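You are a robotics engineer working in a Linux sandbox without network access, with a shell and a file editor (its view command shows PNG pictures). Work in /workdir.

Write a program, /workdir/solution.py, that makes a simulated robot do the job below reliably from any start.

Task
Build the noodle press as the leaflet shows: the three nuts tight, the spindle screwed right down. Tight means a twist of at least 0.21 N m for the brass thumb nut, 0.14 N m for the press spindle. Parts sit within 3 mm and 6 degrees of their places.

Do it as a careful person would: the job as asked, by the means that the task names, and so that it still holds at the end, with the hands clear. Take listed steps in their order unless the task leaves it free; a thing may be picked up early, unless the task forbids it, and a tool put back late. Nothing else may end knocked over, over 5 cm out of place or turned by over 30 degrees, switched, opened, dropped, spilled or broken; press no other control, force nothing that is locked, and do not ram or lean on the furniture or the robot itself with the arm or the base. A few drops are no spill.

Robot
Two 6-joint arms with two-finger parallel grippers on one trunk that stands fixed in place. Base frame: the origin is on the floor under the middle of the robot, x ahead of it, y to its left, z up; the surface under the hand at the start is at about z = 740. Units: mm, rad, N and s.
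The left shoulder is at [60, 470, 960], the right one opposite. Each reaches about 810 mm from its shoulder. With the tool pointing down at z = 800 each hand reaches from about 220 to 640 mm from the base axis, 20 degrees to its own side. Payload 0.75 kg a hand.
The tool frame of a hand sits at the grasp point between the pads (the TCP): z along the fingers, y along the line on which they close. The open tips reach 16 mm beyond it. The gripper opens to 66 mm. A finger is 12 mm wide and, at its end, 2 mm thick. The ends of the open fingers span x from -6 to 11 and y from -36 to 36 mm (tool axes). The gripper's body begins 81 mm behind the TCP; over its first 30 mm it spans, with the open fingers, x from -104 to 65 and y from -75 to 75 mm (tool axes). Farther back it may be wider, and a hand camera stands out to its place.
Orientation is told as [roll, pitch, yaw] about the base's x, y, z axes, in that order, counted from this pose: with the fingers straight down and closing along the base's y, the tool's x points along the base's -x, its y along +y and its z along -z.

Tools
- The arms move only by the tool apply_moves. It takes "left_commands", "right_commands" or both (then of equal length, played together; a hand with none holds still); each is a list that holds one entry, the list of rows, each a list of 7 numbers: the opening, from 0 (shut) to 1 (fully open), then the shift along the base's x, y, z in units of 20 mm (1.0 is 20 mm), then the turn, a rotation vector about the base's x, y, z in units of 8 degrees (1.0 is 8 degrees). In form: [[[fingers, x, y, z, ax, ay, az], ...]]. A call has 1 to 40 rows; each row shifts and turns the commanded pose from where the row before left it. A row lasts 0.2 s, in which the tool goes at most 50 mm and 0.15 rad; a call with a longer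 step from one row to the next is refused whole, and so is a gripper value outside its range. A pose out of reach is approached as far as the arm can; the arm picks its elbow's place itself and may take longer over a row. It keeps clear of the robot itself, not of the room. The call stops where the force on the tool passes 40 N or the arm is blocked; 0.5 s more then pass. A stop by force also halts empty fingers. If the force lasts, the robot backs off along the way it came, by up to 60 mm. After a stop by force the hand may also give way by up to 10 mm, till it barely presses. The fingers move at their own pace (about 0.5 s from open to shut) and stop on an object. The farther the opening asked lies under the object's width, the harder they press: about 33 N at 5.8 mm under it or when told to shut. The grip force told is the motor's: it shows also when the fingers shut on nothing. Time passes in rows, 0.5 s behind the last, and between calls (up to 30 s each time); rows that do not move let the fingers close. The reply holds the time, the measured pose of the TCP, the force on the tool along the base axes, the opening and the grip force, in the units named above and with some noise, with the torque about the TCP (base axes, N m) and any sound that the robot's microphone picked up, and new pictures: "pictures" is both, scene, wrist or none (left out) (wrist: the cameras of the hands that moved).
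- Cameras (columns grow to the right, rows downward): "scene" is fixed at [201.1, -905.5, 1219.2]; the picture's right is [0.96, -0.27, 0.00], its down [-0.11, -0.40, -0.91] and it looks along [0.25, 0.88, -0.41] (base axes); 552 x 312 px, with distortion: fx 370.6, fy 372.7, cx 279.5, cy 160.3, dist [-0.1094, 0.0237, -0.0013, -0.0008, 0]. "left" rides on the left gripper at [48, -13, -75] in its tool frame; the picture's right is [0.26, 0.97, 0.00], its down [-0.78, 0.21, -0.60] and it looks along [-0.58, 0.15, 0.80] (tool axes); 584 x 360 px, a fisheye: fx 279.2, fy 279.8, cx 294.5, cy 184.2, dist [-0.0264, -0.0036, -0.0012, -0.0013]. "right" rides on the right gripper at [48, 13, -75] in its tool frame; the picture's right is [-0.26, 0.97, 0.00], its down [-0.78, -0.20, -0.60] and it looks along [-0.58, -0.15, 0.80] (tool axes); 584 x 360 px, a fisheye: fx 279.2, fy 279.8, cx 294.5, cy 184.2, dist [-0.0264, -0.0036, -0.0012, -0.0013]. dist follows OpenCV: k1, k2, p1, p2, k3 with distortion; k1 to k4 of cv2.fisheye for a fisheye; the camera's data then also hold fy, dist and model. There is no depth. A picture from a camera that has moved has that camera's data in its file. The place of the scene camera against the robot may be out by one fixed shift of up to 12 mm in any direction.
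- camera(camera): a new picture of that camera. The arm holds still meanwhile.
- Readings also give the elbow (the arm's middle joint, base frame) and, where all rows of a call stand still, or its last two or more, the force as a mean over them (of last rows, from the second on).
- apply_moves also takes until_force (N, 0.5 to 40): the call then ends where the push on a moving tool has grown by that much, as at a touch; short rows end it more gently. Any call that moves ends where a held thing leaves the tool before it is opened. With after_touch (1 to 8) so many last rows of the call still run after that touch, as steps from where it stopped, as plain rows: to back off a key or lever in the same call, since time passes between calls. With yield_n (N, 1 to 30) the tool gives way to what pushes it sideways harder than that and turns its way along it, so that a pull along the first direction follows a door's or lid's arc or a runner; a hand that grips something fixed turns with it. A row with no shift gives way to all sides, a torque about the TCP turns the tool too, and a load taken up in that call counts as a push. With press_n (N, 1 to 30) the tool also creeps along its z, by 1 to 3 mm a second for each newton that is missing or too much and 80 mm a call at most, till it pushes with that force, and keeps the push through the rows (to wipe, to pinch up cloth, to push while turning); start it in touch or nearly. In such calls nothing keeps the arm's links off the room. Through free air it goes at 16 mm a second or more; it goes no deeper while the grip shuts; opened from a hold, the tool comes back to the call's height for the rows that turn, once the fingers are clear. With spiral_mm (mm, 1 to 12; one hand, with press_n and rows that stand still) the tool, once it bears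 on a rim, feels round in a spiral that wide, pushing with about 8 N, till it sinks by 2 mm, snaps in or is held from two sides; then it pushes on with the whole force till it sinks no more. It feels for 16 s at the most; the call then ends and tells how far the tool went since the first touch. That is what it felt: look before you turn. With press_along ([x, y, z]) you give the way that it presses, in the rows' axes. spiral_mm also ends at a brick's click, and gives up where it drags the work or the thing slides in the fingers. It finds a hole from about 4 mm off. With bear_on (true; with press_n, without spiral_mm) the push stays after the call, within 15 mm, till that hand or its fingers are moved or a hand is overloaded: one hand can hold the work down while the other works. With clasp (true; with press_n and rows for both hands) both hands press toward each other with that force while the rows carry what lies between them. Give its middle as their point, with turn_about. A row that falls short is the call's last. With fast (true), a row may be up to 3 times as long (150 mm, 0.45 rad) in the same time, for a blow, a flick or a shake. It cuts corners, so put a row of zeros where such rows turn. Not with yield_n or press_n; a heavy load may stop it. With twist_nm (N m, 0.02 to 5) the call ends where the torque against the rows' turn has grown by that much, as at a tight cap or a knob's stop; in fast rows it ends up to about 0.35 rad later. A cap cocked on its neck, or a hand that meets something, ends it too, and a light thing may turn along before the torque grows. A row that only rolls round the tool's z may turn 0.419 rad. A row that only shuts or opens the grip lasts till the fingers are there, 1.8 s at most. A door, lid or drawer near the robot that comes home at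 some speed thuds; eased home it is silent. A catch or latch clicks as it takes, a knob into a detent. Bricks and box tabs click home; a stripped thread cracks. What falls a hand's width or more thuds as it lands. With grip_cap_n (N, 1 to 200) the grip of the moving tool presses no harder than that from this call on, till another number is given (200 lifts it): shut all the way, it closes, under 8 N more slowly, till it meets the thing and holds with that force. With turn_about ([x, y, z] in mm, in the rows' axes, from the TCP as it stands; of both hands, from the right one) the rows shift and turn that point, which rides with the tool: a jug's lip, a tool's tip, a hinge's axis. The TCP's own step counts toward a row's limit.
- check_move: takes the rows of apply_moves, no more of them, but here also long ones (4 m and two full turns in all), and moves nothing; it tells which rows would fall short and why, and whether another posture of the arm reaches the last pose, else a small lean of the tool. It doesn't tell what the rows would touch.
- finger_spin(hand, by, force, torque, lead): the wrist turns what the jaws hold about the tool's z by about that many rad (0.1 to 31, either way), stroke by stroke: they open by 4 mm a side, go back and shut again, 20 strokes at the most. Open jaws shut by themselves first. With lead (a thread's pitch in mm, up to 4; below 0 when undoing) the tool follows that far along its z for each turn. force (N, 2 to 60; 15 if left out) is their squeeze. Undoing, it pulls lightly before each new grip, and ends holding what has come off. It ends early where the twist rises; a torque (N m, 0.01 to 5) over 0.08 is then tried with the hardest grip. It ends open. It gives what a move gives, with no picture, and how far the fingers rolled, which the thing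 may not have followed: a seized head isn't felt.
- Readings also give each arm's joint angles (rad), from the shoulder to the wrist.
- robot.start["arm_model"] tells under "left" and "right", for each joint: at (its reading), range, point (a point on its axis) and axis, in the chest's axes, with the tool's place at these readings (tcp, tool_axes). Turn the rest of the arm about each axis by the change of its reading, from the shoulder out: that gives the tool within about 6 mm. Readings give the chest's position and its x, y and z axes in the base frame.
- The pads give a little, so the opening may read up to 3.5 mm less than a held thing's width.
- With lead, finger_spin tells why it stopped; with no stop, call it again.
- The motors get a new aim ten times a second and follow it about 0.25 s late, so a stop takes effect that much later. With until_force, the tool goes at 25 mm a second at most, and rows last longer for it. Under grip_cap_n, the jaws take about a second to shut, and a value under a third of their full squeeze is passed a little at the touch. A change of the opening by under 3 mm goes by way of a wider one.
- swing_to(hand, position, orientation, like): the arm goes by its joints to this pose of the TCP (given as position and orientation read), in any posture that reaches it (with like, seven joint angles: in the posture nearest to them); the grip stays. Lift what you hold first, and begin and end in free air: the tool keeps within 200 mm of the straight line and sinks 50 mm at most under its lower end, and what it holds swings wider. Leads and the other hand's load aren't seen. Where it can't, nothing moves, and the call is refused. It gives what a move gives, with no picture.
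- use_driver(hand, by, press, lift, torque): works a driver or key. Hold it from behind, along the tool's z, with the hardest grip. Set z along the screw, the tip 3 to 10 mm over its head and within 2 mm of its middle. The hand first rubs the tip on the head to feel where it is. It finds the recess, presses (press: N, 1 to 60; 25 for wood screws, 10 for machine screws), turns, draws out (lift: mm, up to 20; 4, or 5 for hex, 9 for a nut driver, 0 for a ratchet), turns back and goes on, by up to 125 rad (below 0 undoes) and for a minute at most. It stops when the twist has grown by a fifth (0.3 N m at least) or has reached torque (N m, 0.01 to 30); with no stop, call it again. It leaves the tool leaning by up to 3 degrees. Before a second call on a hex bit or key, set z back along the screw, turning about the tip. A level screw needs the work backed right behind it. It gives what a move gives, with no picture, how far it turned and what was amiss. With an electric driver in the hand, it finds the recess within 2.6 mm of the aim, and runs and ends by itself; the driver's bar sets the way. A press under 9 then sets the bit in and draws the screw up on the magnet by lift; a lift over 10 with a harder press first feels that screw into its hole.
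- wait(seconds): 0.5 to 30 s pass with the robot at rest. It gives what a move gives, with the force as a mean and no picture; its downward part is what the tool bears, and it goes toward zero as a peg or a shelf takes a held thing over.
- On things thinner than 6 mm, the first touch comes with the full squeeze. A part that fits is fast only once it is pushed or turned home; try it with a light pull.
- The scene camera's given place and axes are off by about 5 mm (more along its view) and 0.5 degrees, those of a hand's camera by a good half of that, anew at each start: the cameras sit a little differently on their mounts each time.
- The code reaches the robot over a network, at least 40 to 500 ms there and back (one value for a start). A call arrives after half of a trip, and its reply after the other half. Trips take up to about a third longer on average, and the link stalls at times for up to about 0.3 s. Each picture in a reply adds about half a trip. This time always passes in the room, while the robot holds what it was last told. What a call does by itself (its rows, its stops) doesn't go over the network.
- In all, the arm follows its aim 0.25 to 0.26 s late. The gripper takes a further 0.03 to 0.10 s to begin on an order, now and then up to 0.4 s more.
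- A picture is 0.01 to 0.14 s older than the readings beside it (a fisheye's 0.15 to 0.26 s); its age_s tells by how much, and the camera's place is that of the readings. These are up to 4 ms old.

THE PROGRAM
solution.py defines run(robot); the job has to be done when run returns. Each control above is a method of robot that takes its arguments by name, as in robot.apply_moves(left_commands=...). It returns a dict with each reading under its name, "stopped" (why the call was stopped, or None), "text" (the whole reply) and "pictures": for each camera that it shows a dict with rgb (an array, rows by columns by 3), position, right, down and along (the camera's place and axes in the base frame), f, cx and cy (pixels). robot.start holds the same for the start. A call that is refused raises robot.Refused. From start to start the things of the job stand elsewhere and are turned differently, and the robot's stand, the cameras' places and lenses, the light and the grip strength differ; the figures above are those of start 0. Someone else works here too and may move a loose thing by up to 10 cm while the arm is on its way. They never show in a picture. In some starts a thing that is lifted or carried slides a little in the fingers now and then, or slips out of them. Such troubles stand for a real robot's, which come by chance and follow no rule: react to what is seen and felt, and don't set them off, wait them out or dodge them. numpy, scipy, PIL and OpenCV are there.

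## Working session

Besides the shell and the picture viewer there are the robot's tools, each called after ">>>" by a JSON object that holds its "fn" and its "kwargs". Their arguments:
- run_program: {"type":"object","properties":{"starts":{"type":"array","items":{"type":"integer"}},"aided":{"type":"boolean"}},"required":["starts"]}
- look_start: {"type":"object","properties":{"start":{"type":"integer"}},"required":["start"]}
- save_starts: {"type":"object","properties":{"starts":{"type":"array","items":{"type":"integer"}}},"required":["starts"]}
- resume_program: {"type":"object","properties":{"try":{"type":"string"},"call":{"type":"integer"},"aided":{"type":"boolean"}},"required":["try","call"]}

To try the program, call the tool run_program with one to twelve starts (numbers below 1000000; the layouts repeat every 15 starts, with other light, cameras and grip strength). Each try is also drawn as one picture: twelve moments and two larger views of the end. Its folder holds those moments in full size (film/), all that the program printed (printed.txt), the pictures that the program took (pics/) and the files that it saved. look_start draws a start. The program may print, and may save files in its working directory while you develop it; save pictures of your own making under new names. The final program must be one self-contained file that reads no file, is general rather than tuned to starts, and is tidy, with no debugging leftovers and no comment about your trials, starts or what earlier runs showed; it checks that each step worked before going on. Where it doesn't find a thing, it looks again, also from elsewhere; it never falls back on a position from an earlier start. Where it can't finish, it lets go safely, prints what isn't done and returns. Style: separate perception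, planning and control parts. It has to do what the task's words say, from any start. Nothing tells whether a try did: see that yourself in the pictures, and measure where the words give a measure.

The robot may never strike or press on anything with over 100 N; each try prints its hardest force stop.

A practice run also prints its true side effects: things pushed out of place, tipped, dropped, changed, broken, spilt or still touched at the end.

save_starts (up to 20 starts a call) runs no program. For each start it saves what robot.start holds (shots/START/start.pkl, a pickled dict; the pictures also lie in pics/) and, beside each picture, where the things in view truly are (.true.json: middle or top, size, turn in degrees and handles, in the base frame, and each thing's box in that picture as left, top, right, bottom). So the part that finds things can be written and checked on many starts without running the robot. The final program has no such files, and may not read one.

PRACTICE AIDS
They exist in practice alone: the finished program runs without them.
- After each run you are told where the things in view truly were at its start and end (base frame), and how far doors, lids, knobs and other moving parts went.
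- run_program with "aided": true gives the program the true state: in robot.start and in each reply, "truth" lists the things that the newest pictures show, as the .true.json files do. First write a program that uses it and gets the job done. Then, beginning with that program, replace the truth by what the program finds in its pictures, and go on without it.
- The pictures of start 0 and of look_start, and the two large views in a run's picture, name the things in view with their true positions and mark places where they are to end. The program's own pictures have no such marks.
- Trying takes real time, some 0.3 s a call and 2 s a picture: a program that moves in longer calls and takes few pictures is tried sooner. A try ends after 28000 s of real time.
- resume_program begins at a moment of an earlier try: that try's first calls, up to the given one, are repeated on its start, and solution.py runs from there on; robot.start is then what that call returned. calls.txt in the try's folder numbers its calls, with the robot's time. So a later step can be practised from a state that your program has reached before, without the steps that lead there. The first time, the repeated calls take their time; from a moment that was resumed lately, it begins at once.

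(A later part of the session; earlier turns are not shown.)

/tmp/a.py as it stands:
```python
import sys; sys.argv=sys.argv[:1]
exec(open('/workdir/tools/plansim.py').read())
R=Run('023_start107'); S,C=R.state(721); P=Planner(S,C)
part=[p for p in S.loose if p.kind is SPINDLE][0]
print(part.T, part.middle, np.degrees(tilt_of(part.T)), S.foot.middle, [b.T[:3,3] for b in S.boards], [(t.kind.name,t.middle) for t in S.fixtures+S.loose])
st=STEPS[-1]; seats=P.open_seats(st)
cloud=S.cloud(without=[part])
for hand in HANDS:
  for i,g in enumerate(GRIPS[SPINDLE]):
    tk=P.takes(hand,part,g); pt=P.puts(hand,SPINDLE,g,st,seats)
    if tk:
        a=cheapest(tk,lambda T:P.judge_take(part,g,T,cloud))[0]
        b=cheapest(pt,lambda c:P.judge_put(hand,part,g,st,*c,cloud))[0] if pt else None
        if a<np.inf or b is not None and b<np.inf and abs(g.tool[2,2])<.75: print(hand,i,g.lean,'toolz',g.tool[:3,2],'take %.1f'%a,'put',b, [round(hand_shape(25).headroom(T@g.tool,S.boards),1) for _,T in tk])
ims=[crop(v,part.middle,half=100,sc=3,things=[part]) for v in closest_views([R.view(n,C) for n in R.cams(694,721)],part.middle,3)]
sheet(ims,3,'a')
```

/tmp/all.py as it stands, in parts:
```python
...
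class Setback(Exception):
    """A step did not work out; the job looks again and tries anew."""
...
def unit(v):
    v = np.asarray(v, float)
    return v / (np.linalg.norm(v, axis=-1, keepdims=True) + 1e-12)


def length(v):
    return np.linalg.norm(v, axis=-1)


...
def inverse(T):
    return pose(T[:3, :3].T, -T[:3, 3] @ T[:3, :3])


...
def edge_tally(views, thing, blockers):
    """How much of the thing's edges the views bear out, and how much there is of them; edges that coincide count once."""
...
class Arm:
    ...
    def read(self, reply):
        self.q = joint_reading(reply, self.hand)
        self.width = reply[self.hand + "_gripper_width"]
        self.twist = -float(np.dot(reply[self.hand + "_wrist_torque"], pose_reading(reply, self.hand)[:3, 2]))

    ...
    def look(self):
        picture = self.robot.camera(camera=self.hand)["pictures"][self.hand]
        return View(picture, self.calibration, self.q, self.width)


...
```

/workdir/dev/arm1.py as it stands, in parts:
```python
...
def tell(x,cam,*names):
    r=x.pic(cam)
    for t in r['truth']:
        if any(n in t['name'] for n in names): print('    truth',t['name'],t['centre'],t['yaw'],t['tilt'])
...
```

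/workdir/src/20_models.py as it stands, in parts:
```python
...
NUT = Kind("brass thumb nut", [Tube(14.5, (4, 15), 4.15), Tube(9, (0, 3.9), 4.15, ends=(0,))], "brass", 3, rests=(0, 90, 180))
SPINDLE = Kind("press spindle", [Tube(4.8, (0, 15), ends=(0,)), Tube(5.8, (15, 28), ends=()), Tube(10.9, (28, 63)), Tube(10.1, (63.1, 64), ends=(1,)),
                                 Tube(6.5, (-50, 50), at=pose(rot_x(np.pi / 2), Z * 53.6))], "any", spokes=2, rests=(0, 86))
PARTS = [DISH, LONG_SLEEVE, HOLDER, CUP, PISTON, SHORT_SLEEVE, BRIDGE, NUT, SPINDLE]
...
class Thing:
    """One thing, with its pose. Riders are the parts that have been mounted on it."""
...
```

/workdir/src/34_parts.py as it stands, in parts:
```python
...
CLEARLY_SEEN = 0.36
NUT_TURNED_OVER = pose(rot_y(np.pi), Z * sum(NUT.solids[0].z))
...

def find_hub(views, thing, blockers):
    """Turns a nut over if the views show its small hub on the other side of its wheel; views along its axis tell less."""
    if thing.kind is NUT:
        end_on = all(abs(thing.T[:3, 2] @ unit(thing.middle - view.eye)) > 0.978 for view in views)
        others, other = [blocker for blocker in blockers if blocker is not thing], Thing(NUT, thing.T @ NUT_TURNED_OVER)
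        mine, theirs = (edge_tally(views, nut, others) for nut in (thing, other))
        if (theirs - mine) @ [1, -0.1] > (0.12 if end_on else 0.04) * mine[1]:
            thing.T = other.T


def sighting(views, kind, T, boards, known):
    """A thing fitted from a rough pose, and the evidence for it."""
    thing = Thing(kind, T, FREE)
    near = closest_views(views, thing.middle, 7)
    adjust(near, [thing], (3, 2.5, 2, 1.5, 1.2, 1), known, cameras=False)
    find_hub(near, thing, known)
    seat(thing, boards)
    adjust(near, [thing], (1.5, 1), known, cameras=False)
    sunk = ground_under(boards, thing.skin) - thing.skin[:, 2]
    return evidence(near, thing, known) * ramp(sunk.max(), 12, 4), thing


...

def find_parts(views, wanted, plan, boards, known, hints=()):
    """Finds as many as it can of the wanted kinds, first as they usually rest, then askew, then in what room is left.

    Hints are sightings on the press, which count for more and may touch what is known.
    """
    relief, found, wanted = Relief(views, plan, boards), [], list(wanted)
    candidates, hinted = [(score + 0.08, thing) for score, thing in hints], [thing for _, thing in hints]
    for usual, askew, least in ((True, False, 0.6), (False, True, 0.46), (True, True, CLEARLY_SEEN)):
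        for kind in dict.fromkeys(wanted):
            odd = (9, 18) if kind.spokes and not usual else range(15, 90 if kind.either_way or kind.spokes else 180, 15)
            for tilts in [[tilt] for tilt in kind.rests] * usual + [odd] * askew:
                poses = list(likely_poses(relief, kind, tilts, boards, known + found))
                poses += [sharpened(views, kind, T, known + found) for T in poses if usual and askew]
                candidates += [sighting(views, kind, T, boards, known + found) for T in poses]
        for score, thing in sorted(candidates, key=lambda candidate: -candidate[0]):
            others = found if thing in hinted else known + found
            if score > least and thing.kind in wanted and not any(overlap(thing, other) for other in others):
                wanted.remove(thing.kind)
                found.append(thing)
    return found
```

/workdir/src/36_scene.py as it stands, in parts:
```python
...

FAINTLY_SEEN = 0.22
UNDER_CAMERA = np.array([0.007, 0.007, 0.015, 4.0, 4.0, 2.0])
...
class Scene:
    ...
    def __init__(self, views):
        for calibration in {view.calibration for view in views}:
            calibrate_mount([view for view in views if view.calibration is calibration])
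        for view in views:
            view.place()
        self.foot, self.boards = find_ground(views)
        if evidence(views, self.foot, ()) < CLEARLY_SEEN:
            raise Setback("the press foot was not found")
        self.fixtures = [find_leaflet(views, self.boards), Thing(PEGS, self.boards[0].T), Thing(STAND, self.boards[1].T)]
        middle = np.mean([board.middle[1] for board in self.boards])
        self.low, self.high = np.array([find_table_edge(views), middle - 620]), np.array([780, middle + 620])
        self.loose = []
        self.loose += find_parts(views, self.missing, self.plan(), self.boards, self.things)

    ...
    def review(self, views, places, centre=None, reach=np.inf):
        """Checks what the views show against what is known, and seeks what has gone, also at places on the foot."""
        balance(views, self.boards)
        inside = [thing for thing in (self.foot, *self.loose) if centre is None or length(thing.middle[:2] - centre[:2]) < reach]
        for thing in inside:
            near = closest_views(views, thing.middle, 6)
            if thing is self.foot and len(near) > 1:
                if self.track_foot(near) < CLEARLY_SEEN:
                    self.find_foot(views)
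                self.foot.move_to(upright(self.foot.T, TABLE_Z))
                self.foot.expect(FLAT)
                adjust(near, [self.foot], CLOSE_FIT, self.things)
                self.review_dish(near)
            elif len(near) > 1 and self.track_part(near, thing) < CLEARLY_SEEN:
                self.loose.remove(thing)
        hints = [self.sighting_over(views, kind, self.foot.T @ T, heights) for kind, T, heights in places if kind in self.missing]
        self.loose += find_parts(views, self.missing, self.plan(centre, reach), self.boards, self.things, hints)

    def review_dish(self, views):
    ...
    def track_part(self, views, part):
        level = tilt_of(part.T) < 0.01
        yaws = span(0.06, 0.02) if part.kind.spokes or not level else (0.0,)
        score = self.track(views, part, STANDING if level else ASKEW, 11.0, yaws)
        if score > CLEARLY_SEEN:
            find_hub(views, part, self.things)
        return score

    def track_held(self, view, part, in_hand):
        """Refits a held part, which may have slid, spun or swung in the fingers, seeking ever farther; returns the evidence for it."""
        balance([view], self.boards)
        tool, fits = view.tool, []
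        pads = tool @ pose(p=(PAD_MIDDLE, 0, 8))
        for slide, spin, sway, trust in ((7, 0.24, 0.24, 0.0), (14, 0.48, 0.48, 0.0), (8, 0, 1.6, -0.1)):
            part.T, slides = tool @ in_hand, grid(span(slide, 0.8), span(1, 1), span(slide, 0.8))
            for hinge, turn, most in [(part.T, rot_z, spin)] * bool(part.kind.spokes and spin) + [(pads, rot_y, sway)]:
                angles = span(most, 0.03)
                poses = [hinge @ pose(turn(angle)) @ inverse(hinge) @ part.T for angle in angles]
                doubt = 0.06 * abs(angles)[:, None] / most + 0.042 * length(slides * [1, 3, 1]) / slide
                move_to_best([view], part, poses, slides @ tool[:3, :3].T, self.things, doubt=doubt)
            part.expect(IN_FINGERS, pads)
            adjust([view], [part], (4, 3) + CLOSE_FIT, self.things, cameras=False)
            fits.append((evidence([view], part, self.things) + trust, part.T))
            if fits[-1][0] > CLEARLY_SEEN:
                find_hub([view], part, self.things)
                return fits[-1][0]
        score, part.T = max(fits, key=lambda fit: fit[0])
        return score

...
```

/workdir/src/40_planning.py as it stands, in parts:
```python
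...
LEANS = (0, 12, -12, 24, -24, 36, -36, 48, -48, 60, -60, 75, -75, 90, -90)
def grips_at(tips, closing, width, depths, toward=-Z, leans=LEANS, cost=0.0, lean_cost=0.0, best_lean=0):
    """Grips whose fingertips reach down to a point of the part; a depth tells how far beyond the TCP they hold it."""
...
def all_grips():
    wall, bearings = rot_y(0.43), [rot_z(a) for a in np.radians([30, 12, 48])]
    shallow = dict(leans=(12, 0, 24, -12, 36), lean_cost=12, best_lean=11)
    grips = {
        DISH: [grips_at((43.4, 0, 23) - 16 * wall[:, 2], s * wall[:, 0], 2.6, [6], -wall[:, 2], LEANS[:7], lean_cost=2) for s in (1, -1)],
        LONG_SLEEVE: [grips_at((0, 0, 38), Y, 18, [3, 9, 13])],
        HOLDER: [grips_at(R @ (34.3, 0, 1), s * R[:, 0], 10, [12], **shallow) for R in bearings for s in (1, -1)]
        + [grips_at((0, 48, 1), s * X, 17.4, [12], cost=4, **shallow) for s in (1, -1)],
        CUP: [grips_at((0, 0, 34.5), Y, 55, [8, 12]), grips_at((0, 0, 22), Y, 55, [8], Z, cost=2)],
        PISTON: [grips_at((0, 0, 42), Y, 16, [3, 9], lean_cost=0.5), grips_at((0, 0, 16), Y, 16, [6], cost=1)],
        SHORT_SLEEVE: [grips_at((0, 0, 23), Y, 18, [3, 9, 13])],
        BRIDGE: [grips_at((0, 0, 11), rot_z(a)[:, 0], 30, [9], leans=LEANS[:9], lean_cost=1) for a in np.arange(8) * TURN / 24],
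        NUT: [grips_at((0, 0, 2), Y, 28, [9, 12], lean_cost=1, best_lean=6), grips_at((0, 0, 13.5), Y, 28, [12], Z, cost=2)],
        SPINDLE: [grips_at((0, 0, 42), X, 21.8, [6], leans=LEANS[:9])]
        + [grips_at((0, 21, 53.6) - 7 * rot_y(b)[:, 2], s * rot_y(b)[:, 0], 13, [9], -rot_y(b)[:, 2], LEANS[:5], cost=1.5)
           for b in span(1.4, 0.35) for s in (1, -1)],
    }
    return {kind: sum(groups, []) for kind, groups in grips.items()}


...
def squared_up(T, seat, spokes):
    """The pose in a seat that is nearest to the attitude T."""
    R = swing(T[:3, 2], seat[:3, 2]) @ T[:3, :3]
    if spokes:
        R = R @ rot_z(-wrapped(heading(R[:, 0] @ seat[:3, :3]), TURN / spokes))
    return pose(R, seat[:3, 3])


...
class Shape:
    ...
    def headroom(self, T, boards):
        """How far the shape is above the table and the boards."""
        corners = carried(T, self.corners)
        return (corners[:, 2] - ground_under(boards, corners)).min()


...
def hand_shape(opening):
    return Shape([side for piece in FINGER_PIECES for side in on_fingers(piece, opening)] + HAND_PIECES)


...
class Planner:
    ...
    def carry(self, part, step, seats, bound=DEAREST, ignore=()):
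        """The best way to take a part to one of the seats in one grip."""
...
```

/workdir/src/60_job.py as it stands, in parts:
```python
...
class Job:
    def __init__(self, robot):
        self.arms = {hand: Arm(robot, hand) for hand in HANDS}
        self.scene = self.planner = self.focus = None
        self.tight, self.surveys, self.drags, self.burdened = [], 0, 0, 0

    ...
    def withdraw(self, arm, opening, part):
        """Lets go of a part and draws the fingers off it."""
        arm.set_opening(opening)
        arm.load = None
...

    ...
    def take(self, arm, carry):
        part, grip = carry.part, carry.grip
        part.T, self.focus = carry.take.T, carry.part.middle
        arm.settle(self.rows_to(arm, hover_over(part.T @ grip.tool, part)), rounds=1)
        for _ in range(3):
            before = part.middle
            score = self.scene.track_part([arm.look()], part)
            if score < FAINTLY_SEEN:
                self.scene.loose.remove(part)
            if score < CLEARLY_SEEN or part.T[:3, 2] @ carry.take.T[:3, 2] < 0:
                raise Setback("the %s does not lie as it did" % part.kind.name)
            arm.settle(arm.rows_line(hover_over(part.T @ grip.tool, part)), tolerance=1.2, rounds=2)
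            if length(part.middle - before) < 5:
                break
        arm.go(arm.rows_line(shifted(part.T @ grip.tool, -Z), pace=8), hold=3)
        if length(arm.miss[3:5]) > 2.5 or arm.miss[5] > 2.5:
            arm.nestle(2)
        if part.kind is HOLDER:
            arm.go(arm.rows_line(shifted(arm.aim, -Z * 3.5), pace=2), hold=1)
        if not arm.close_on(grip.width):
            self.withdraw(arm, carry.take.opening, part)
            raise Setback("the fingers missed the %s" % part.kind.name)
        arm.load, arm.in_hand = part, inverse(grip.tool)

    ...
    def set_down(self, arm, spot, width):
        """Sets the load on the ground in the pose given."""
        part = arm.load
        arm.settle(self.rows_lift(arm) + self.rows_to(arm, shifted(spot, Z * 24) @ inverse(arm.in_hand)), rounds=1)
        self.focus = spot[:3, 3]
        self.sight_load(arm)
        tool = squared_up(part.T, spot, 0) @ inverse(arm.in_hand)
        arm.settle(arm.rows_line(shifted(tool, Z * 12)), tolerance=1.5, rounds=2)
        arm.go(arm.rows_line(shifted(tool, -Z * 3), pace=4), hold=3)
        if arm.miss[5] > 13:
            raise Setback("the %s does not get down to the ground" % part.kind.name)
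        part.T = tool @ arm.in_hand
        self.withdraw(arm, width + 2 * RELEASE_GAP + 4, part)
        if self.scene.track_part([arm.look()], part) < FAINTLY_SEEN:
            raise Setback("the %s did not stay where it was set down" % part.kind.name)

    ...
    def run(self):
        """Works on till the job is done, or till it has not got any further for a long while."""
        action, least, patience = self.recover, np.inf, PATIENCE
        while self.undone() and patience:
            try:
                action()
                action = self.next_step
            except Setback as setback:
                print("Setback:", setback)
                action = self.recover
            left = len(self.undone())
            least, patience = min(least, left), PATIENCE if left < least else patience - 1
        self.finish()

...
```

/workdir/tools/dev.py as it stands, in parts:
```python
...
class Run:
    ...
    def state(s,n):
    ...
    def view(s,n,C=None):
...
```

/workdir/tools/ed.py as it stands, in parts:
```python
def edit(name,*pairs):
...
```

View /workdir/view/a.png

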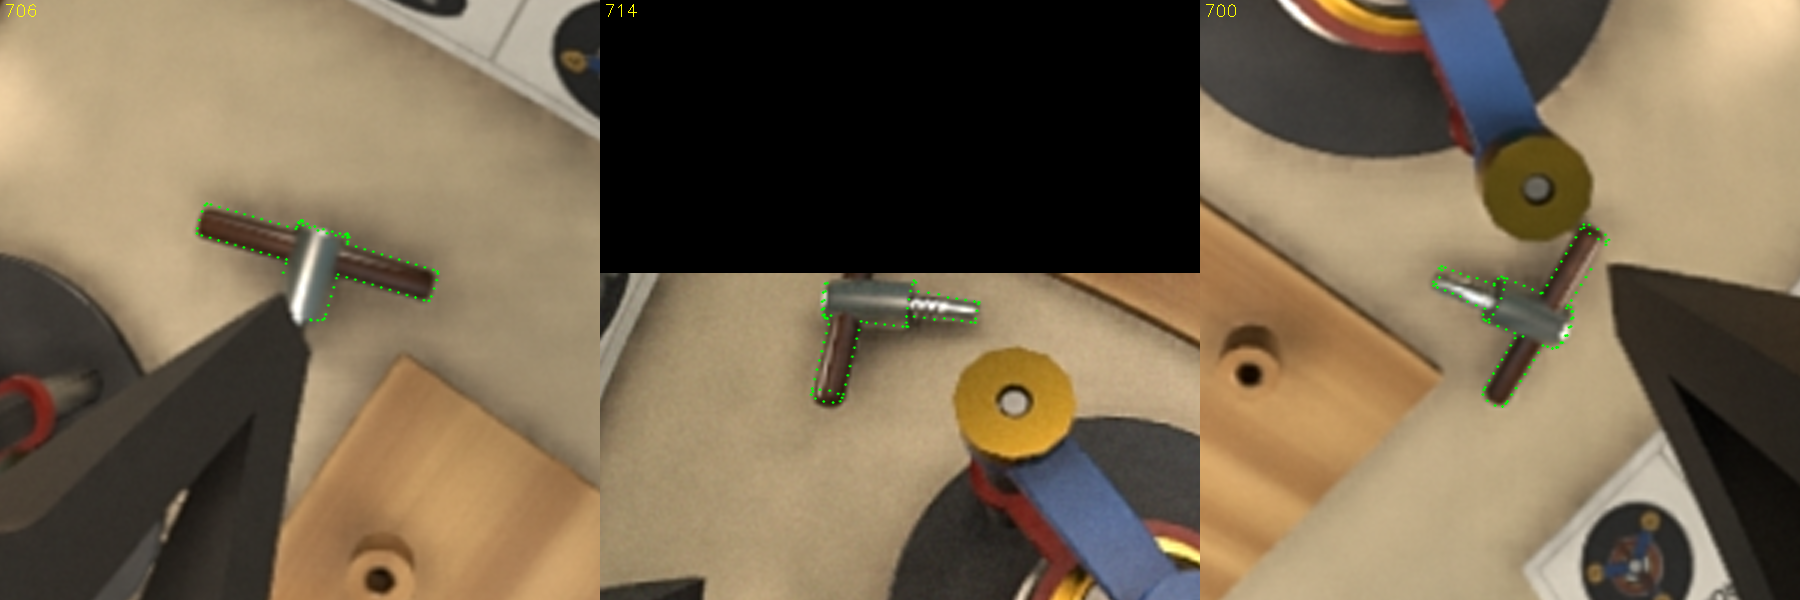

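```bash
cd /workdir; export OPENBLAS_NUM_THREADS=1; python tools/tr.py 023_start106 300-480 | cut -c1-200 | grep -v "track 0.[4-9]" | head -70; cat dev/state.py
```

```text
301 653s seated 0.65 cup (380.3,-29.6,815.6) t1.0 err(0.3,1.4,-2.4) t0 gap (0.4,-1,-1.8)(-1.2,-0.7,0)
301 653s state, cpu 85
301 653s CARRY left piston (362.2,177.7,781) t0.0 err(-1.8,3.7,0) t0 lean 24>24 w16 to (380,-30,795) drop 5
308 670s close True w14.9 miss (1.2,0.4,2.7)(-0.1,0,-0.1)
311 678s CHAOS dropped piston at (387.1,40.7,987.3) row 18
311 678s !! SETBACK dropped on purpose
311 678s RECOVER [362.2 177.7 781. ]
321 696s hint 0.38 piston (380.4,-28.7,861.9) t0.8 err(-106.6,-166.7,100.9) t97 gap (0.2,0.1,34.9)(-0.2,-0.8,0)
321 696s state, cpu 91
321 696s CARRY right piston (380.4,-28.7,861.9) t0.8 err(-106.6,-166.7,100.9) t97 lean 12>12 w16 to (381,-29,796) drop 5
324 711s track 0.25 piston (378.5,-31,866.3) t1.6 err(-108.5,-169,105.3) t97
324 711s !! SETBACK the piston does not lie as it did
324 711s RECOVER [380.4 -28.7 861.9]
334 733s track 0.28 piston (380.6,-29.9,863.6) t2.2 err(-106.4,-167.9,102.6) t97
334 733s hint 0.30 piston (380.6,-28.8,862.6) t1.0 err(-106.4,-166.8,101.6) t97 gap (0,-0.8,35.6)(-0.9,-0.4,0)
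334 733s state, cpu 101
334 733s CARRY right piston (380.6,-28.8,862.6) t1.0 err(-106.4,-166.8,101.6) t97 lean 11>12 w16 to (381,-28,796) drop 10
340 758s close False w0.0 miss (0.9,1.1,2.8)(-0.2,-0.3,-0.3)
340 758s let go, miss (0.9,1.1,2.8)(-0.2,-0.3,-0.3) w0.0
342 761s !! SETBACK the fingers missed the piston
342 761s RECOVER [380.6 -28.8 862.6]
352 779s track 0.31 piston (379.8,-27.5,862.9) t2.2 err(-107.2,-165.5,101.9) t97
352 779s hint 0.28 piston (380.2,-27.9,861.9) t1.0 err(-106.8,-165.9,100.9) t97 gap (-0.5,0.1,34.9)(-1,-0.4,0)
352 779s state, cpu 111
352 779s CARRY right piston (380.2,-27.9,861.9) t1.0 err(-106.8,-165.9,100.9) t97 lean 23>24 w16 to (381,-28,796) drop 5
354 795s track 0.31 piston (377.8,-31.2,865.8) t1.5 err(-109.2,-169.2,104.8) t97
354 795s !! SETBACK the piston does not lie as it did
354 795s RECOVER [380.2 -27.9 861.9]
364 817s track 0.28 piston (380.6,-30.9,864.5) t2.6 err(-106.4,-168.9,103.5) t97
364 817s hint 0.28 piston (380.7,-28.9,862.8) t0.3 err(-106.3,-166.9,101.8) t97 gap (0,-0.6,35.8)(0,-0.3,0)
392 870s hint 0.34 piston (380,-28.6,861.9) t1.8 err(-107,-166.6,100.9) t97 gap (-0.8,0,34.9)(0.3,1.7,0)
392 870s state, cpu 143
392 870s CARRY right piston (380,-28.6,861.9) t1.8 err(-107,-166.6,100.9) t97 lean 2>0 w16 to (380,-28,796) drop 5
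395 902s track 0.31 piston (380.5,-31.4,863.1) t3.2 err(-106.5,-169.4,102.1) t97
395 902s !! SETBACK the piston does not lie as it did
395 902s RECOVER [380. -28.6 861.9]
406 927s track 0.31 piston (381.4,-29.2,863) t1.8 err(-105.6,-167.2,102) t97
406 927s hint 0.30 piston (380.9,-29.2,863) t0.6 err(-106.1,-167.2,102) t97 gap (0.1,-0.5,36)(0.5,-0.3,0)
409 945s END cpu 156 rss 252


_ALL={k.name:k for k in [FOOT,BOARD,PEGS,STAND,LEAFLET,*PARTS]}
def dumpstate(S,C):
    d=lambda L:[(t.kind.name,t.T) for t in L]
    return dict(C={h:dict(vars(C[h])) for h in C},foot=d(S.foot.group),boards=d(S.boards),fixtures=d(S.fixtures),loose=d(S.loose),low=S.low,high=S.high)
def loadstate(D):
    u=lambda L:[Thing(_ALL[n],T) for n,T in L]
    S=Scene.__new__(Scene); S.foot,*r=u(D['foot']); S.foot.riders=r; S.boards=u(D['boards']); S.fixtures=u(D['fixtures']); S.loose=u(D['loose']); S.low,S.high=D['low'],D['high']
    C={h:Calibration.__new__(Calibration) for h in HANDS}
    for h in C:
        vars(C[h]).update(D['C'][h]); p=C[h].picture
        if np.ndim(p['rgb'])<3: C[h].picture={**p,'rgb':cv2.imdecode(p['rgb'],1)}
    return S,C
```

```bash
cd /workdir; export OPENBLAS_NUM_THREADS=1; (timeout 280 python tools/fliptest.py 1 SPINDLE "[86,86,86]" 022_start100 022_start101 022_start103 > /tmp/f1.txt 2>&1 &) ; timeout 280 python tools/fliptest.py 2 SPINDLE "[86,86,86]" 022_start104 022_start91 022_start93 ; sleep 5; cat /tmp/f1.txt
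```

```text
022_start104 t86 @263,-223: spi:r26>60(4) (1 s)
022_start104 t86 @450,-296: spi:r26>60(4) (0 s)
022_start104 t86 @384,-321: spi:r26>60(5) (1 s)
022_start91 t86 @243,-120: !!! no way to take the press spindle to its place (3 s)
022_start91 t86 @524,163: spi:l28>61(5) (1 s)
022_start91 t86 @537,-37: spi:r28>61(5) (1 s)
022_start93 t86 @248,285: spi:l26>60(4) (1 s)
022_start93 t86 @254,-231: spi:r26>60(4) (1 s)
022_start93 t86 @527,253: spi:l28>61(5) (1 s)
022_start100 t86 @240,262: spi:l35>63(5) (1 s)
022_start100 t86 @352,182: spi:l28>61(5) (1 s)
022_start100 t86 @402,-345: spi:r26>60(4) (0 s)
022_start101 t86 @344,-353: spi:r26>60(5) (1 s)
022_start101 t86 @244,-268: spi:r28>61(4) (2 s)
022_start101 t86 @554,192: spi:l13>6@359,366~(3) spi:l45>42(4) (2 s)
022_start103 t86 @233,211: !!! no way to take the press spindle to its place (4 s)
022_start103 t86 @536,-402: spi:r28>61(5) (0 s)
022_start103 t86 @353,-387: spi:r28>61(4) (0 s)
```

```bash
cd /workdir; for f in runs/02[123]_start*/trace.txt; do grep -A1 CARRY $f | grep " track " | awk -v f=$f '$4<0.47{print substr(f,6,12),$0}'; done | cut -c1-150; cat tools/ed.py; cat dev/instr.py
```

```text
021_start75/  119  263.8     track 0.44 long steel sleeve (429.5,149.9,779.8) t0.0 err(1.5,8.9,-0.2) t0
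021_start75/  144  316.9     track 0.33 long steel sleeve (664.8,214.3,750.9) t87.5 err(-0.2,11.3,1.9) t90
021_start75/  157  358.2     track 0.42 long steel sleeve (666.0,215.2,748.2) t90.7 err(1.0,12.2,-0.8) t90
021_start76/  185  421.4     track 0.04 long steel sleeve (323.1,97.2,770.0) t0.0 err(22.1,-67.8,11.0) t90
021_start76/  199  457.6     track 0.18 long steel sleeve (405.0,-100.2,833.4) t8.5 err(103.0,-61.2,50.4) t0
021_start76/  271  609.1     track 0.46 long steel sleeve (299.9,169.2,758.4) t91.7 err(-1.1,4.2,-0.6) t90
021_start79/  144  370.2     track 0.45 long steel sleeve (301.1,419.0,770.8) t0.0 err(0.1,4.0,0.8) t0
021_start79/  184  489.2     track 0.41 long steel sleeve (273.0,86.5,767.9) t0.0 err(-2.0,-2.5,-2.1) t0
021_start79/  396 1023.6     track 0.00 brass thumb nut (518.2,211.4,757.5) t0.0 err(32.2,-83.6,0.5) t0
021_start80/   43  109.2     track 0.43 long steel sleeve (323.5,-102.4,770.5) t0.0 err(-3.5,0.6,0.5) t0
021_start81/  117  272.1     track 0.43 long steel sleeve (322.0,213.2,779.9) t0.0 err(-1.0,7.2,-0.1) t0
021_start82/   79  224.8     track 0.45 long steel sleeve (354.7,114.0,780.7) t0.0 err(-3.3,-2.0,0.7) t0
021_start82/  144  391.7     track 0.39 long steel sleeve (322.6,53.7,770.7) t0.0 err(-3.4,-4.3,0.7) t0
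021_start83/  115  272.9     track 0.46 long steel sleeve (368.6,415.3,771.1) t0.0 err(-0.4,1.3,1.1) t0
021_start86/  108  253.7     track 0.43 long steel sleeve (370.5,329.6,770.2) t0.0 err(3.5,2.6,0.2) t0
021_start86/  122  285.9     track 0.42 long steel sleeve (252.2,60.7,770.9) t0.0 err(3.2,2.7,0.9) t0
021_start87/   30   80.4     track 0.39 long steel sleeve (380.7,-89.1,770.5) t0.0 err(-1.3,-3.1,0.5) t0
021_start87/   46  116.0     track 0.36 long steel sleeve (381.5,-86.2,770.0) t0.0 err(-1.5,-3.2,-0.0) t0
021_start87/   61  146.4     track 0.44 long steel sleeve (312.6,-81.3,770.3) t0.0 err(-1.4,-3.3,0.3) t0
021_start88/   58  139.6     track 0.46 long steel sleeve (337.6,20.5,770.2) t0.0 err(4.6,2.5,0.2) t0
021_start88/  107  258.6     track 0.46 long steel sleeve (561.5,-349.1,780.1) t0.0 err(5.5,0.9,0.1) t0
021_start88/  153  349.6     track 0.42 long steel sleeve (313.3,286.0,780.4) t0.0 err(5.3,4.0,0.4) t0
021_start88/  240  544.6     track 0.06 piston (469.0,-346.8,779.9) t0.0 err(95.0,35.2,-1.1) t0
021_start92/  130  312.2     track 0.43 long steel sleeve (264.9,54.1,771.8) t0.0 err(1.9,-0.9,1.8) t0
022_start100  175  395.3     track 0.46 long steel sleeve (300.0,292.1,780.4) t0.0 err(3.0,2.1,0.4) t0
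022_start100  188  427.1     track 0.41 long steel sleeve (279.2,53.3,770.4) t0.0 err(2.2,-0.7,0.4) t0
022_start101   88  240.6     track 0.44 long steel sleeve (393.5,278.3,780.6) t0.0 err(3.5,2.3,0.6) t0
022_start101  112  299.4     track 0.45 long steel sleeve (370.4,329.6,769.7) t0.0 err(3.4,2.6,-0.3) t0
022_start101  125  335.0     track 0.44 long steel sleeve (278.8,10.6,770.5) t0.0 err(4.8,2.6,0.5) t0
022_start102   42  115.7     track 0.45 long steel sleeve (313.5,-81.0,769.7) t0.0 err(-0.5,-3.0,-0.3) t0
022_start102   88  243.6     track 0.20 catch dish (315.5,-456.5,761.5) t0.0 err(-30.5,4.5,0.5) t0
022_start102  125  347.5     track 0.44 long steel sleeve (406.8,-252.7,781.1) t0.0 err(-0.2,-3.7,1.1) t0
022_start103   56  140.1     track 0.44 long steel sleeve (337.6,20.3,770.1) t0.0 err(4.6,2.3,0.1) t0
022_start103  123  278.7     track 0.37 long steel sleeve (372.6,-378.2,780.6) t0.0 err(6.6,0.8,0.6) t0
022_start103  144  319.2     track 0.44 long steel sleeve (389.8,351.0,770.4) t0.0 err(4.8,4.0,0.4) t0
022_start103  180  397.8     track 0.42 long steel sleeve (310.9,69.3,780.5) t0.0 err(3.9,2.3,0.5) t0
022_start91/  165  392.2     track 0.45 long steel sleeve (307.5,-157.9,780.3) t0.0 err(1.5,2.1,0.3) t0
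022_start91/  209  488.3     track 0.00 brass cup (385.0,-183.8,775.0) t0.0 err(52.0,48.2,0.0) t0
022_start91/  436  994.9     track 0.46 brass thumb nut (438.6,127.5,750.4) t39.5 err(-0.4,8.5,-4.6) t141
022_start93/  117  267.2     track 0.45 long steel sleeve (299.1,432.3,770.5) t0.0 err(-2.9,6.3,0.5) t0
022_start94/   68  175.8     track 0.29 catch dish (379.3,-428.6,760.6) t9.5 err(-7.7,0.4,-0.4) t17
022_start94/  126  325.6     track 0.44 long steel sleeve (301.1,419.0,769.8) t0.0 err(0.1,4.0,-0.2) t0
022_start94/  154  396.8     track 0.40 long steel sleeve (472.7,454.3,747.5) t93.5 err(-0.3,2.3,-1.5) t90
022_start94/  172  452.2     track 0.36 long steel sleeve (272.7,82.4,767.5) t0.0 err(-2.3,-2.6,-2.5) t0
022_start94/  234  616.2     track 0.44 brass cup (317.0,-227.6,774.9) t0.0 err(-3.0,0.4,-0.1) t0
022_start95/   43  111.8     track 0.44 long steel sleeve (323.8,-101.7,771.0) t0.0 err(-3.2,1.3,1.0) t0
022_start95/  219  554.5     track 0.42 long steel sleeve (285.0,-115.6,846.5) t0.4 err(-4.0,0.4,3.5) t0
022_start95/  243  600.7     track 0.03 long steel sleeve (285.5,-115.5,843.9) t1.1 err(-3.5,-0.5,60.9) t0
022_start95/  256  641.0     track 0.42 long steel sleeve (318.9,250.9,749.1) t91.2 err(-2.1,1.9,0.1) t90
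022_start95/  272  682.8     track 0.46 long steel sleeve (301.6,-8.2,780.9) t0.0 err(-3.4,0.8,0.9) t180
022_start95/  536 1270.8     track 0.00 brass thumb nut (604.0,-125.3,747.5) t0.0 err(45.0,-16.3,0.5) t0
022_start95/  548 1294.3     track 0.00 brass thumb nut (604.0,-125.3,747.5) t0.0 err(45.0,-16.3,0.5) t0
022_start95/  561 1330.2     track 0.00 brass thumb nut (604.0,-125.3,747.5) t0.0 err(45.0,-16.3,0.5) t0
022_start95/  573 1357.0     track 0.00 brass thumb nut (604.0,-125.3,747.5) t0.0 err(45.0,-16.3,0.5) t0
022_start95/  604 1441.3     track 0.00 brass thumb nut (604.0,-125.3,747.5) t0.0 err(45.0,-16.3,0.5) t0
022_start95/  616 1464.3     track 0.00 brass thumb nut (604.0,-125.3,747.5) t0.0 err(45.0,-16.3,0.5) t0
022_start95/  629 1499.1     track 0.00 brass thumb nut (604.0,-125.3,747.5) t0.0 err(45.0,-16.3,0.5) t0
022_start95/  641 1522.6     track 0.00 brass thumb nut (604.0,-125.3,747.5) t0.0 err(45.0,-16.3,0.5) t0
022_start95/  654 1558.9     track 0.00 brass thumb nut (604.0,-125.3,747.5) t0.0 err(45.0,-16.3,0.5) t0
022_start95/  666 1582.1     track 0.00 brass thumb nut (604.0,-125.3,747.5) t0.0 err(45.0,-16.3,0.5) t0
022_start95/  679 1617.7     track 0.00 brass thumb nut (604.0,-125.3,747.5) t0.0 err(45.0,-16.3,0.5) t0
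022_start95/  691 1640.5     track 0.00 brass thumb nut (604.0,-125.3,747.5) t0.0 err(45.0,-16.3,0.5) t0
022_start95/  703 1668.9     track 0.00 brass thumb nut (604.0,-125.3,747.5) t0.0 err(45.0,-16.3,0.5) t0
022_start95/  716 1703.1     track 0.00 brass thumb nut (604.0,-125.3,747.5) t0.0 err(45.0,-16.3,0.5) t0
022_start95/  728 1725.3     track 0.00 brass thumb nut (604.0,-125.3,747.5) t0.0 err(45.0,-16.3,0.5) t0
022_start97/  114  253.8     track 0.43 long steel sleeve (354.2,113.7,781.0) t0.0 err(-3.8,-2.3,1.0) t0
022_start98/  104  264.5     track 0.38 long steel sleeve (368.6,415.5,771.1) t0.0 err(-0.4,1.5,1.1) t0
022_start98/  117  297.4     track 0.34 long steel sleeve (272.1,53.1,769.6) t0.0 err(-1.9,-2.9,-0.4) t0
022_start98/  131  336.4     track 0.43 long steel sleeve (272.7,53.1,768.2) t0.0 err(-1.3,-2.9,-1.8) t0
023_start105   76  197.3     track 0.43 long steel sleeve (478.8,172.0,780.1) t0.0 err(1.8,10.0,0.1) t0
023_start105  124  305.8     track 0.43 long steel sleeve (665.0,216.1,750.4) t89.0 err(-0.0,12.1,1.4) t90
023_start105  220  564.6     track 0.35 brass cup (352.9,16.1,835.1) t10.0 err(2.9,9.1,-2.9) t36
023_start106  161  342.2     track 0.45 long steel sleeve (303.6,323.8,780.4) t0.0 err(-2.4,4.8,0.4) t0
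023_start106  185  396.0     track 0.46 long steel sleeve (607.4,48.4,770.0) t0.0 err(-0.6,6.4,-0.0) t0
023_start106  202  437.4     track 0.46 long steel sleeve (309.5,-158.1,779.5) t0.0 err(1.5,0.9,-0.5) t0
023_start106  324  711.4     track 0.25 piston (378.5,-31.0,866.3) t1.6 err(-108.5,-169.0,105.3) t97
023_start106  336  750.3     track 0.43 piston (380.4,-27.1,865.5) t1.4 err(-106.6,-165.1,104.5) t97
023_start106  354  795.4     track 0.31 piston (377.8,-31.2,865.8) t1.5 err(-109.2,-169.2,104.8) t97
023_start106  395  902.2     track 0.31 piston (380.5,-31.4,863.1) t3.2 err(-106.5,-169.4,102.1) t97
023_start107   86  198.8     track 0.43 long steel sleeve (289.2,184.2,781.1) t0.0 err(1.2,0.2,1.1) t0
023_start107  141  316.4     track 0.43 long steel sleeve (270.0,55.4,772.5) t0.0 err(1.0,-0.6,2.5) t0
023_start109  226  525.8     track 0.46 long steel sleeve (273.0,64.7,768.6) t0.0 err(-1.0,-2.3,-1.4) t0
023_start109  255  580.8     track 0.05 red cup holder (552.4,307.0,754.5) t0.0 err(51.8,10.4,0.5) t0
023_start110   44  121.0     track 0.46 long steel sleeve (323.9,-101.7,770.7) t0.0 err(-3.1,1.3,0.7) t0
023_start110  134  348.9     track 0.44 long steel sleeve (301.4,-19.1,781.8) t0.0 err(-3.6,0.9,1.8) t0
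023_start110  199  504.3     track 0.38 long steel sleeve (315.0,246.4,749.8) t88.5 err(-6.0,1.4,0.8) t90
023_start110  212  540.5     track 0.41 long steel sleeve (302.4,-18.3,782.1) t0.0 err(-3.6,0.7,2.1) t180
023_start110  574 1450.4     track 0.36 brass thumb nut (393.5,-483.5,758.7) t173.6 err(-3.5,-5.5,-6.3) t90
023_start112  184  453.6     track 0.46 long steel sleeve (354.3,114.1,781.0) t0.0 err(-3.7,-1.9,1.0) t0
023_start114  120  285.7     track 0.42 long steel sleeve (305.6,130.4,780.9) t0.0 err(1.6,-2.6,0.9) t0
023_start114  148  345.1     track 0.41 long steel sleeve (422.5,356.5,769.3) t0.0 err(3.5,-0.5,-0.7) t0
023_start114  161  376.8     track 0.41 long steel sleeve (275.2,7.3,770.2) t0.0 err(2.2,-1.7,0.2) t0
023_start114  272  638.9     track 0.45 short black sleeve (322.7,321.0,760.7) t0.0 err(3.7,-2.0,-1.3) t0
023_start114  503 1196.2     track 0.00 brass thumb nut (483.0,278.6,757.6) t0.0 err(-79.0,29.6,0.6) t0
023_start116   46  121.2     track 0.07 catch dish (401.7,-462.1,761.5) t0.0 err(-67.3,-25.1,0.5) t0
023_start116  127  331.7     track 0.40 long steel sleeve (370.0,330.0,769.7) t0.0 err(3.0,3.0,-0.3) t0
023_start117   30   82.0     track 0.36 long steel sleeve (380.7,-89.5,770.5) t0.0 err(-1.3,-3.5,0.5) t0
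023_start117   42  109.0     track 0.44 long steel sleeve (312.4,-81.1,770.5) t0.0 err(-1.6,-3.1,0.5) t0
023_start117   60  153.7     track 0.43 long steel sleeve (380.8,-89.4,770.2) t0.0 err(-1.2,-3.4,0.2) t0
023_start117  142  344.4     track 0.12 long steel sleeve (393.2,-215.8,770.0) t0.0 err(23.2,6.2,0.0) t0
023_start118   30   86.4     track 0.44 piston (326.7,-159.1,770.0) t0.0 err(6.7,1.9,-1.0) t0
def edit(name,*pairs):
    p='/workdir/'+(name if '/' in name else 'src/'+name); s=open(p).read()
    for a,b in pairs:
        if isinstance(a,tuple):
            i=s.index(a[0]); j=s.index(a[1],i+1) if a[1] else len(s); s=s[:i]+b+s[j:]
        else:
            assert s.count(a)==1,(s.count(a),a); s=s.replace(a,b)
    open(p,'w').write(s)


# ---- development instrumentation
import base64 as _b64, zlib as _zlib
np.set_printoptions(suppress=True, linewidth=220, precision=1)
_R = [None]; _F = open("trace.txt", "w"); _cpu = [_time.process_time()]
_NAMES = {'iron press foot':FOOT,'catch dish':DISH,'long steel sleeve':LONG_SLEEVE,'short black sleeve':SHORT_SLEEVE,'red cup holder':HOLDER,'brass noodle cup':CUP,'piston':PISTON,'blue bridge':BRIDGE,'brass thumb nut':NUT,'press spindle':SPINDLE}
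def _say(*a):
    r = _R[0]; print("%4d %6.1f" % (r.n, r.t), *a, file=_F, flush=True)
def _v(x, d=1): return "(" + ",".join("%.*f" % (d, t) for t in x) + ")"
def _tw(t): return _v(t[3:]) + _v(np.degrees(t[:3]))
def _true(thing):
    best = None
    for t in _R[0].truth or []:
        if _NAMES.get(t["name"]) is thing.kind:
            c = np.array(t["centre"], float)
            if thing.kind in (HOLDER, BRIDGE): c = c - rot_z(np.radians(t["yaw"])) @ [0, 17.6, 0]
            d = thing.middle - c
            if best is None or length(d) < length(best[0]): best = d, t
    return "" if best is None else " err%s t%s" % (_v(best[0]), best[1]["tilt"])
def _wrap(cls, name, before=None, after=None):
    f = getattr(cls, name)
    def g(*a, **k):
        if before: before(*a, **k)
        r = f(*a, **k)
        if after: after(r, *a, **k)
        return r
    setattr(cls, name, g)
_lean = lambda T: round(np.degrees(np.arccos(min(1, -T[2, 2]))))
def _th(t): return "%s %s t%.1f" % (t.kind.name, _v(t.middle), np.degrees(tilt_of(t.T))) + _true(t)
_wrap(Scene, "track", after=lambda r, s, views, thing, *a, **k: _say("    track %.2f" % r, _th(thing)))
_wrap(Scene, "track_held", after=lambda r, s, view, part, in_hand, *a: _say("    held %.2f" % r, _th(part), "slid", _tw(twist_between(in_hand, inverse(view.tool) @ part.T))))
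_wrap(Scene, "track_seated", after=lambda r, s, view, part, seat, *a: _say("    seated %.2f" % r, _th(part), "gap", _tw(twist_between(seat, part.T))))
_wrap(Scene, "track_screw", after=lambda r, s, view, part, lowest: _say("    screw %.2f" % r, _th(part), "gap", _tw(twist_between(lowest, part.T))))
_wrap(Scene, "sighting_over", after=lambda r, s, views, kind, seat, *a: _say("    hint %.2f" % r[0], _th(r[1]), "gap", _tw(twist_between(seat, r[1].T))))
_wrap(Job, "tighten", before=lambda s, arm, *a: _TW.clear(), after=lambda r, s, arm, *a: _say("   tighten %.2f" % r, " ".join(_TW), "miss", _tw(arm.miss)))
_TW = []
_wrap(Arm, "read", after=lambda r, s, reply: _TW.append("%.2f:%.2f:%.1f" % (SIDE[s.hand] * s.q[5], s.twist, s.width)))
_wrap(Job, "pull", after=lambda r, s, arm, tool, shift: _say("   pulled", _v(r), "of", _v(shift)))
_wrap(Job, "sight_seat", after=lambda r, s, arm, *a: _say("   seat gap", _tw(r), "miss", _tw(arm.miss), "w%.1f" % arm.width))
_wrap(Job, "carry_out", before=lambda s, c: _say("CARRY", c.hand, _th(c.part), "lean %d>%d" % (_lean(c.take.T @ c.grip.tool), _lean(c.put.T @ c.grip.tool)), "w%.0f" % c.grip.width, "to", _v(c.put.T[:3, 3], 0), "DOWN" * (c.step is SET_DOWN), "drop", c.put.drop))
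_wrap(Job, "draw_foot", before=lambda s, d: _say("DRAG", d.hand, d.rod, _v(d.shift), _v(d.track[-1])))
_wrap(Job, "screw", before=lambda s, p: _say("SCREW", _th(p)))
_wrap(Job, "recover", before=lambda s: _say("RECOVER", s.focus), after=lambda r, s: [_say("   known", _th(t)) for t in s.scene.foot.group + s.scene.loose])
_wrap(Job, "push_in", before=lambda s, arm, *a: _say("  push, miss", _tw(arm.miss)))
_wrap(Job, "enter", before=lambda s, *a: _say("  enter"), after=lambda r, s, *a: _say("  entered"))
_wrap(Arm, "close_on", after=lambda r, s, w: _say("   close", r, "w%.1f" % s.width, "miss", _tw(s.miss)))
_wrap(Arm, "rows_wiggle", before=lambda s, *a: _say("   wiggle, miss", _tw(s.miss)))
_wrap(Job, "withdraw", before=lambda s, arm, *a: _say("   let go, miss", _tw(arm.miss), "w%.1f" % arm.width))
_wrap(Setback, "__init__", before=lambda s, *a: _say("!! SETBACK", *a))
_play = play
def play(rows, **options):
    r = _play(rows, **options)
    if options: _say("   stroke", [("%.2f" % a.roll, "%.2f" % a.twist, "w%.1f" % a.width, _tw(a.miss)) for a in rows], options)
    if r: _say("   stopped:", r, ["%.2f" % a.twist for a in rows], options)
    return r
def _snapshot(job):
    D = dumpstate(job.scene, {h: a.calibration for h, a in job.arms.items()})
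    for h in D["C"]:
        p = D["C"][h]["picture"]; D["C"][h]["picture"] = {**p, "rgb": cv2.imencode(".jpg", np.asarray(p["rgb"]))[1]}
    D["arms"] = {h: {k: v for k, v in vars(a).items() if k not in ("robot", "calibration", "load")} for h, a in job.arms.items()}
    D["job"] = {k: v for k, v in vars(job).items() if k not in ("arms", "scene", "planner", "tight", "recover")}
    D["tight"] = [job.scene.foot.riders.index(p) for p in job.tight if p in job.scene.foot.riders]
    _pickle.dump(D, open("state_%04d.pk" % _R[0].n, "wb"))
    _say("state, cpu %.0f" % (_time.process_time() - _cpu[0]))
_wrap(Job, "next_step", before=_snapshot)
def run(robot):
    r = _R[0] = _Logged(robot)
    try:
        if _RESUME:
            D = _pickle.loads(_zlib.decompress(_b64.b64decode(_RESUME)))
            scene, C = loadstate(D)
            r.start = {**robot.start, "pictures": {h: C[h].picture for h in HANDS}}
            if "left_position" not in r.start: r.start.update(D["last"])
            job = Job(r); job.scene = scene; r.n = D["n"]
            for h, a in job.arms.items(): vars(a).update(D["arms"][h]); a.calibration = C[h]; a.sent = a.goal, a.command
            vars(job).update(D["job"]); job.planner = Planner(scene, C); job.tight = [scene.foot.riders[i] for i in D["tight"]]
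            recover = job.recover
            def first(): job.recover = recover
            job.recover = first
        else:
            job = Job(r)
        _HOOK(job)
        job.run()
    except Exception:
        _tb.print_exc(); _say(_tb.format_exc()); print(_tb.format_exc()[-900:])
    import resource; _say("END cpu %.0f" % _time.process_time(), "rss", resource.getrusage(0).ru_maxrss // 1024)
def _HOOK(job): pass
```

```bash
cd /workdir; export OPENBLAS_NUM_THREADS=1; cat > /tmp/e.py <<'E'
exec(open('/workdir/tools/ed.py').read())
edit('34_parts.py',
(('def find_hub','def sighting('),'''def find_hub(views, thing, blockers):
    """Turns a nut over if the views show its small hub on the other side of its wheel; views along its axis cannot tell."""
    views = [view for view in views if abs(thing.T[:3, 2] @ unit(thing.middle - view.eye)) < 0.97]
    if thing.kind is NUT and views:
        others, other = [blocker for blocker in blockers if blocker is not thing], Thing(NUT, thing.T @ NUT_TURNED_OVER)
        mine, theirs = (edge_tally(views, nut, others) for nut in (thing, other))
        if (theirs - mine) @ [1, -0.1] > 0.04 * mine[1]:
            thing.T = other.T


'''),
('''def find_parts(views, wanted, plan, boards, known, hints=()):''','''def find_parts(views, wanted, plan, boards, known, hints=(), refuted=()):'''),
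('''    Hints are sightings on the press, which count for more and may touch what is known.
''','''    Hints are sightings on the press, which count for more and may touch what is known. A sighting counts for less
    where a hand has sought such a part in vain.
'''),
('''            if score > least and thing.kind in wanted''','''            score -= 0.14 * any(other.kind is thing.kind and length(other.middle - thing.middle) < 15 for other in refuted)
            if score > least and thing.kind in wanted'''))
edit('36_scene.py',
('FAINTLY_SEEN = 0.22','FAINTLY_SEEN, FAIRLY_SEEN = 0.22, 0.32'),
('        self.loose = []\n','        self.loose, self.refuted = [], []\n'),
('self.boards, self.things, hints)\n','''self.boards, self.things, hints, self.refuted)

    def refute(self, part):
        """Forgets a loose part that a hand has sought in vain."""
        self.loose.remove(part)
        self.refuted.append(part)
'''),
('''                find_hub([view], part, self.things)
                return fits[-1][0]
''','''                return fits[-1][0]
'''),
('''        if score > CLEARLY_SEEN:
            find_hub''','''        if score > FAIRLY_SEEN:
            find_hub'''))
edit('60_job.py',
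('''            score = self.scene.track_part([arm.look()], part)
            if score < FAINTLY_SEEN:
                self.scene.loose.remove(part)
            if score < CLEARLY_SEEN or part.T[:3, 2] @ carry.take.T[:3, 2] < 0:
                raise Setback("the %s does not lie as it did" % part.kind.name)
''','''            if self.scene.track_part([arm.look()], part) < FAIRLY_SEEN:
                self.scene.refute(part)
                raise Setback("the %s does not lie as it did" % part.kind.name)
            if part.T[:3, 2] @ carry.take.T[:3, 2] < 0:
                raise Setback("the %s lies the other way up" % part.kind.name)
'''),
('''            self.withdraw(arm, carry.take.opening, part)
            raise''','''            self.withdraw(arm, carry.take.opening, part)
            self.scene.refute(part)
            raise'''),
('''            self.focus = None
            raise Setback("not found''','''            self.focus, scene.refuted = None, []
            raise Setback("not found'''),
('''        tool = squared_up(part.T, spot, 0) @ inverse(arm.in_hand)
''','''        tool = squared_up(part.T, spot, 0) @ inverse(arm.in_hand)
        if hand_shape(round(width)).headroom(tool, self.scene.boards) < -5.0:
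            raise Setback("the %s has swung too far in the fingers" % part.kind.name)
'''),
('''            except Setback as setback:
                print("Setback:", setback)''','''            except (Setback, ArithmeticError, ValueError) as setback:
                print("Setback:", setback)'''))
edit('20_models.py',('spokes=2, rests=(0, 86))','spokes=2, rests=(0, 86, 180))'))
edit('40_planning.py',
('''        SPINDLE: [grips_at((0, 0, 42), X, 21.8, [6], leans=LEANS[:9])]
''','''        SPINDLE: [grips_at((0, 0, 42), X, 21.8, [6], leans=LEANS[:9]), grips_at((7, 0, 35), Y, 21.8, [9], X, LEANS[:9], cost=2),
                  grips_at((0, 0, 42), Y, 21.8, [9], Z, LEANS[:11], cost=2)]
'''))
edit('dev/state.py',("S.loose=u(D['loose']);","S.loose=u(D['loose']); S.refuted=[];"))
E
python /tmp/e.py; python /tmp/a.py 2>&1 | tail -20;  (timeout 400 python tools/fliptest.py 1 SPINDLE "[86,86,86,180,180]" 022_start100 022_start101 022_start103 > /tmp/f1.txt 2>&1 &) ; timeout 400 python tools/fliptest.py 2 SPINDLE "[86,86,86,180,180]" 022_start104 022_start91 022_start93 ; sleep 15; cat /tmp/f1.txt
```

```text
[[   0.03   -0.32    0.95  508.34]
 [   0.13    0.94    0.32 -147.64]
 [  -0.99    0.11    0.07  748.38]
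 [   0.      0.      0.      1.  ]] [ 538.63 -137.51  750.51] 86.18779064659542 [391.64 -48.25 814.71] [array([406.52, 217.  , 740.01]), array([ 382.76, -325.36,  739.98])] [('leaflet', array([651.88, -39.91, 871.42])), ('pegs', array([406.52, 217.  , 751.01])), ('spindle stand', array([ 382.76, -325.36,  755.98])), ('press spindle', array([ 538.63, -137.51,  750.51]))]
right 9 0 toolz [1. 0. 0.] take 1.8 put None [np.float64(2.0)]
right 11 -12 toolz [0.98 0.   0.21] take 3.3 put None [np.float64(2.1)]
022_start104 t86 @263,-223: spi:r26>60(4) (0 s)
022_start104 t86 @450,-296: spi:r26>60(4) (0 s)
022_start104 t86 @384,-321: spi:r26>60(5) (1 s)
022_start104 t180 @234,-192: !!! no way to take the press spindle to its place (1 s)
022_start104 t180 @515,91: spi:l60>34@473,373~(5) spi:l28>61(5) (1 s)
022_start91 t86 @537,-37: spi:r28>61(5) (1 s)
022_start91 t86 @248,235: spi:l28>61(4) (1 s)
022_start91 t86 @507,76: spi:l26>60(5) (1 s)
022_start91 t180 @525,56: !!! no way to take the press spindle to its place (0 s)
022_start91 t180 @254,-282: spi:r36>58@485,-289~(5) spi:r26>60(4) (2 s)
022_start93 t86 @527,253: spi:l28>61(5) (1 s)
022_start93 t86 @557,92: spi:l34>34@524,264~(3) spi:l28>61(4) (1 s)
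022_start93 t86 @330,-168: spi:l28>61(5) (1 s)
022_start93 t180 @501,-232: spi:r60>34@420,-474~(5) spi:r28>61(6) (1 s)
022_start93 t180 @538,219: spi:l60>34@460,487~(5) spi:l28>61(5) (2 s)
022_start100 t86 @240,262: spi:l35>63(5) (1 s)
022_start100 t86 @352,182: spi:l28>61(5) (1 s)
022_start100 t86 @402,-345: spi:r26>60(4) (0 s)
022_start100 t180 @364,-275: spi:r60>37@557,-251~(4) spi:r45>41(4) (3 s)
022_start100 t180 @247,276: spi:l42>54@494,209~(5) spi:l25>61(7) (2 s)
022_start101 t86 @529,-415: spi:r28>61(5) (0 s)
022_start101 t86 @346,-400: spi:r28>61(5) (1 s)
022_start101 t86 @266,112: spi:r13>6@384,-288~(4) spi:r45>42(4) (7 s)
022_start101 t180 @367,55: spi:l48>48@520,271~(5) spi:l44>46(4) (2 s)
022_start101 t180 @490,9: !!! no way to take the press spindle to its place (0 s)
022_start103 t86 @246,101: spi:l28>61(5) (0 s)
022_start103 t86 @513,150: spi:l26>61(4) (0 s)
022_start103 t86 @491,207: spi:l26>60(4) (0 s)
022_start103 t180 @537,117: spi:l60>34@405,373~(5) spi:l28>61(5) (1 s)
022_start103 t180 @433,-266: spi:r60>37@591,-484~(4) spi:r29>60(4) (1 s)
```

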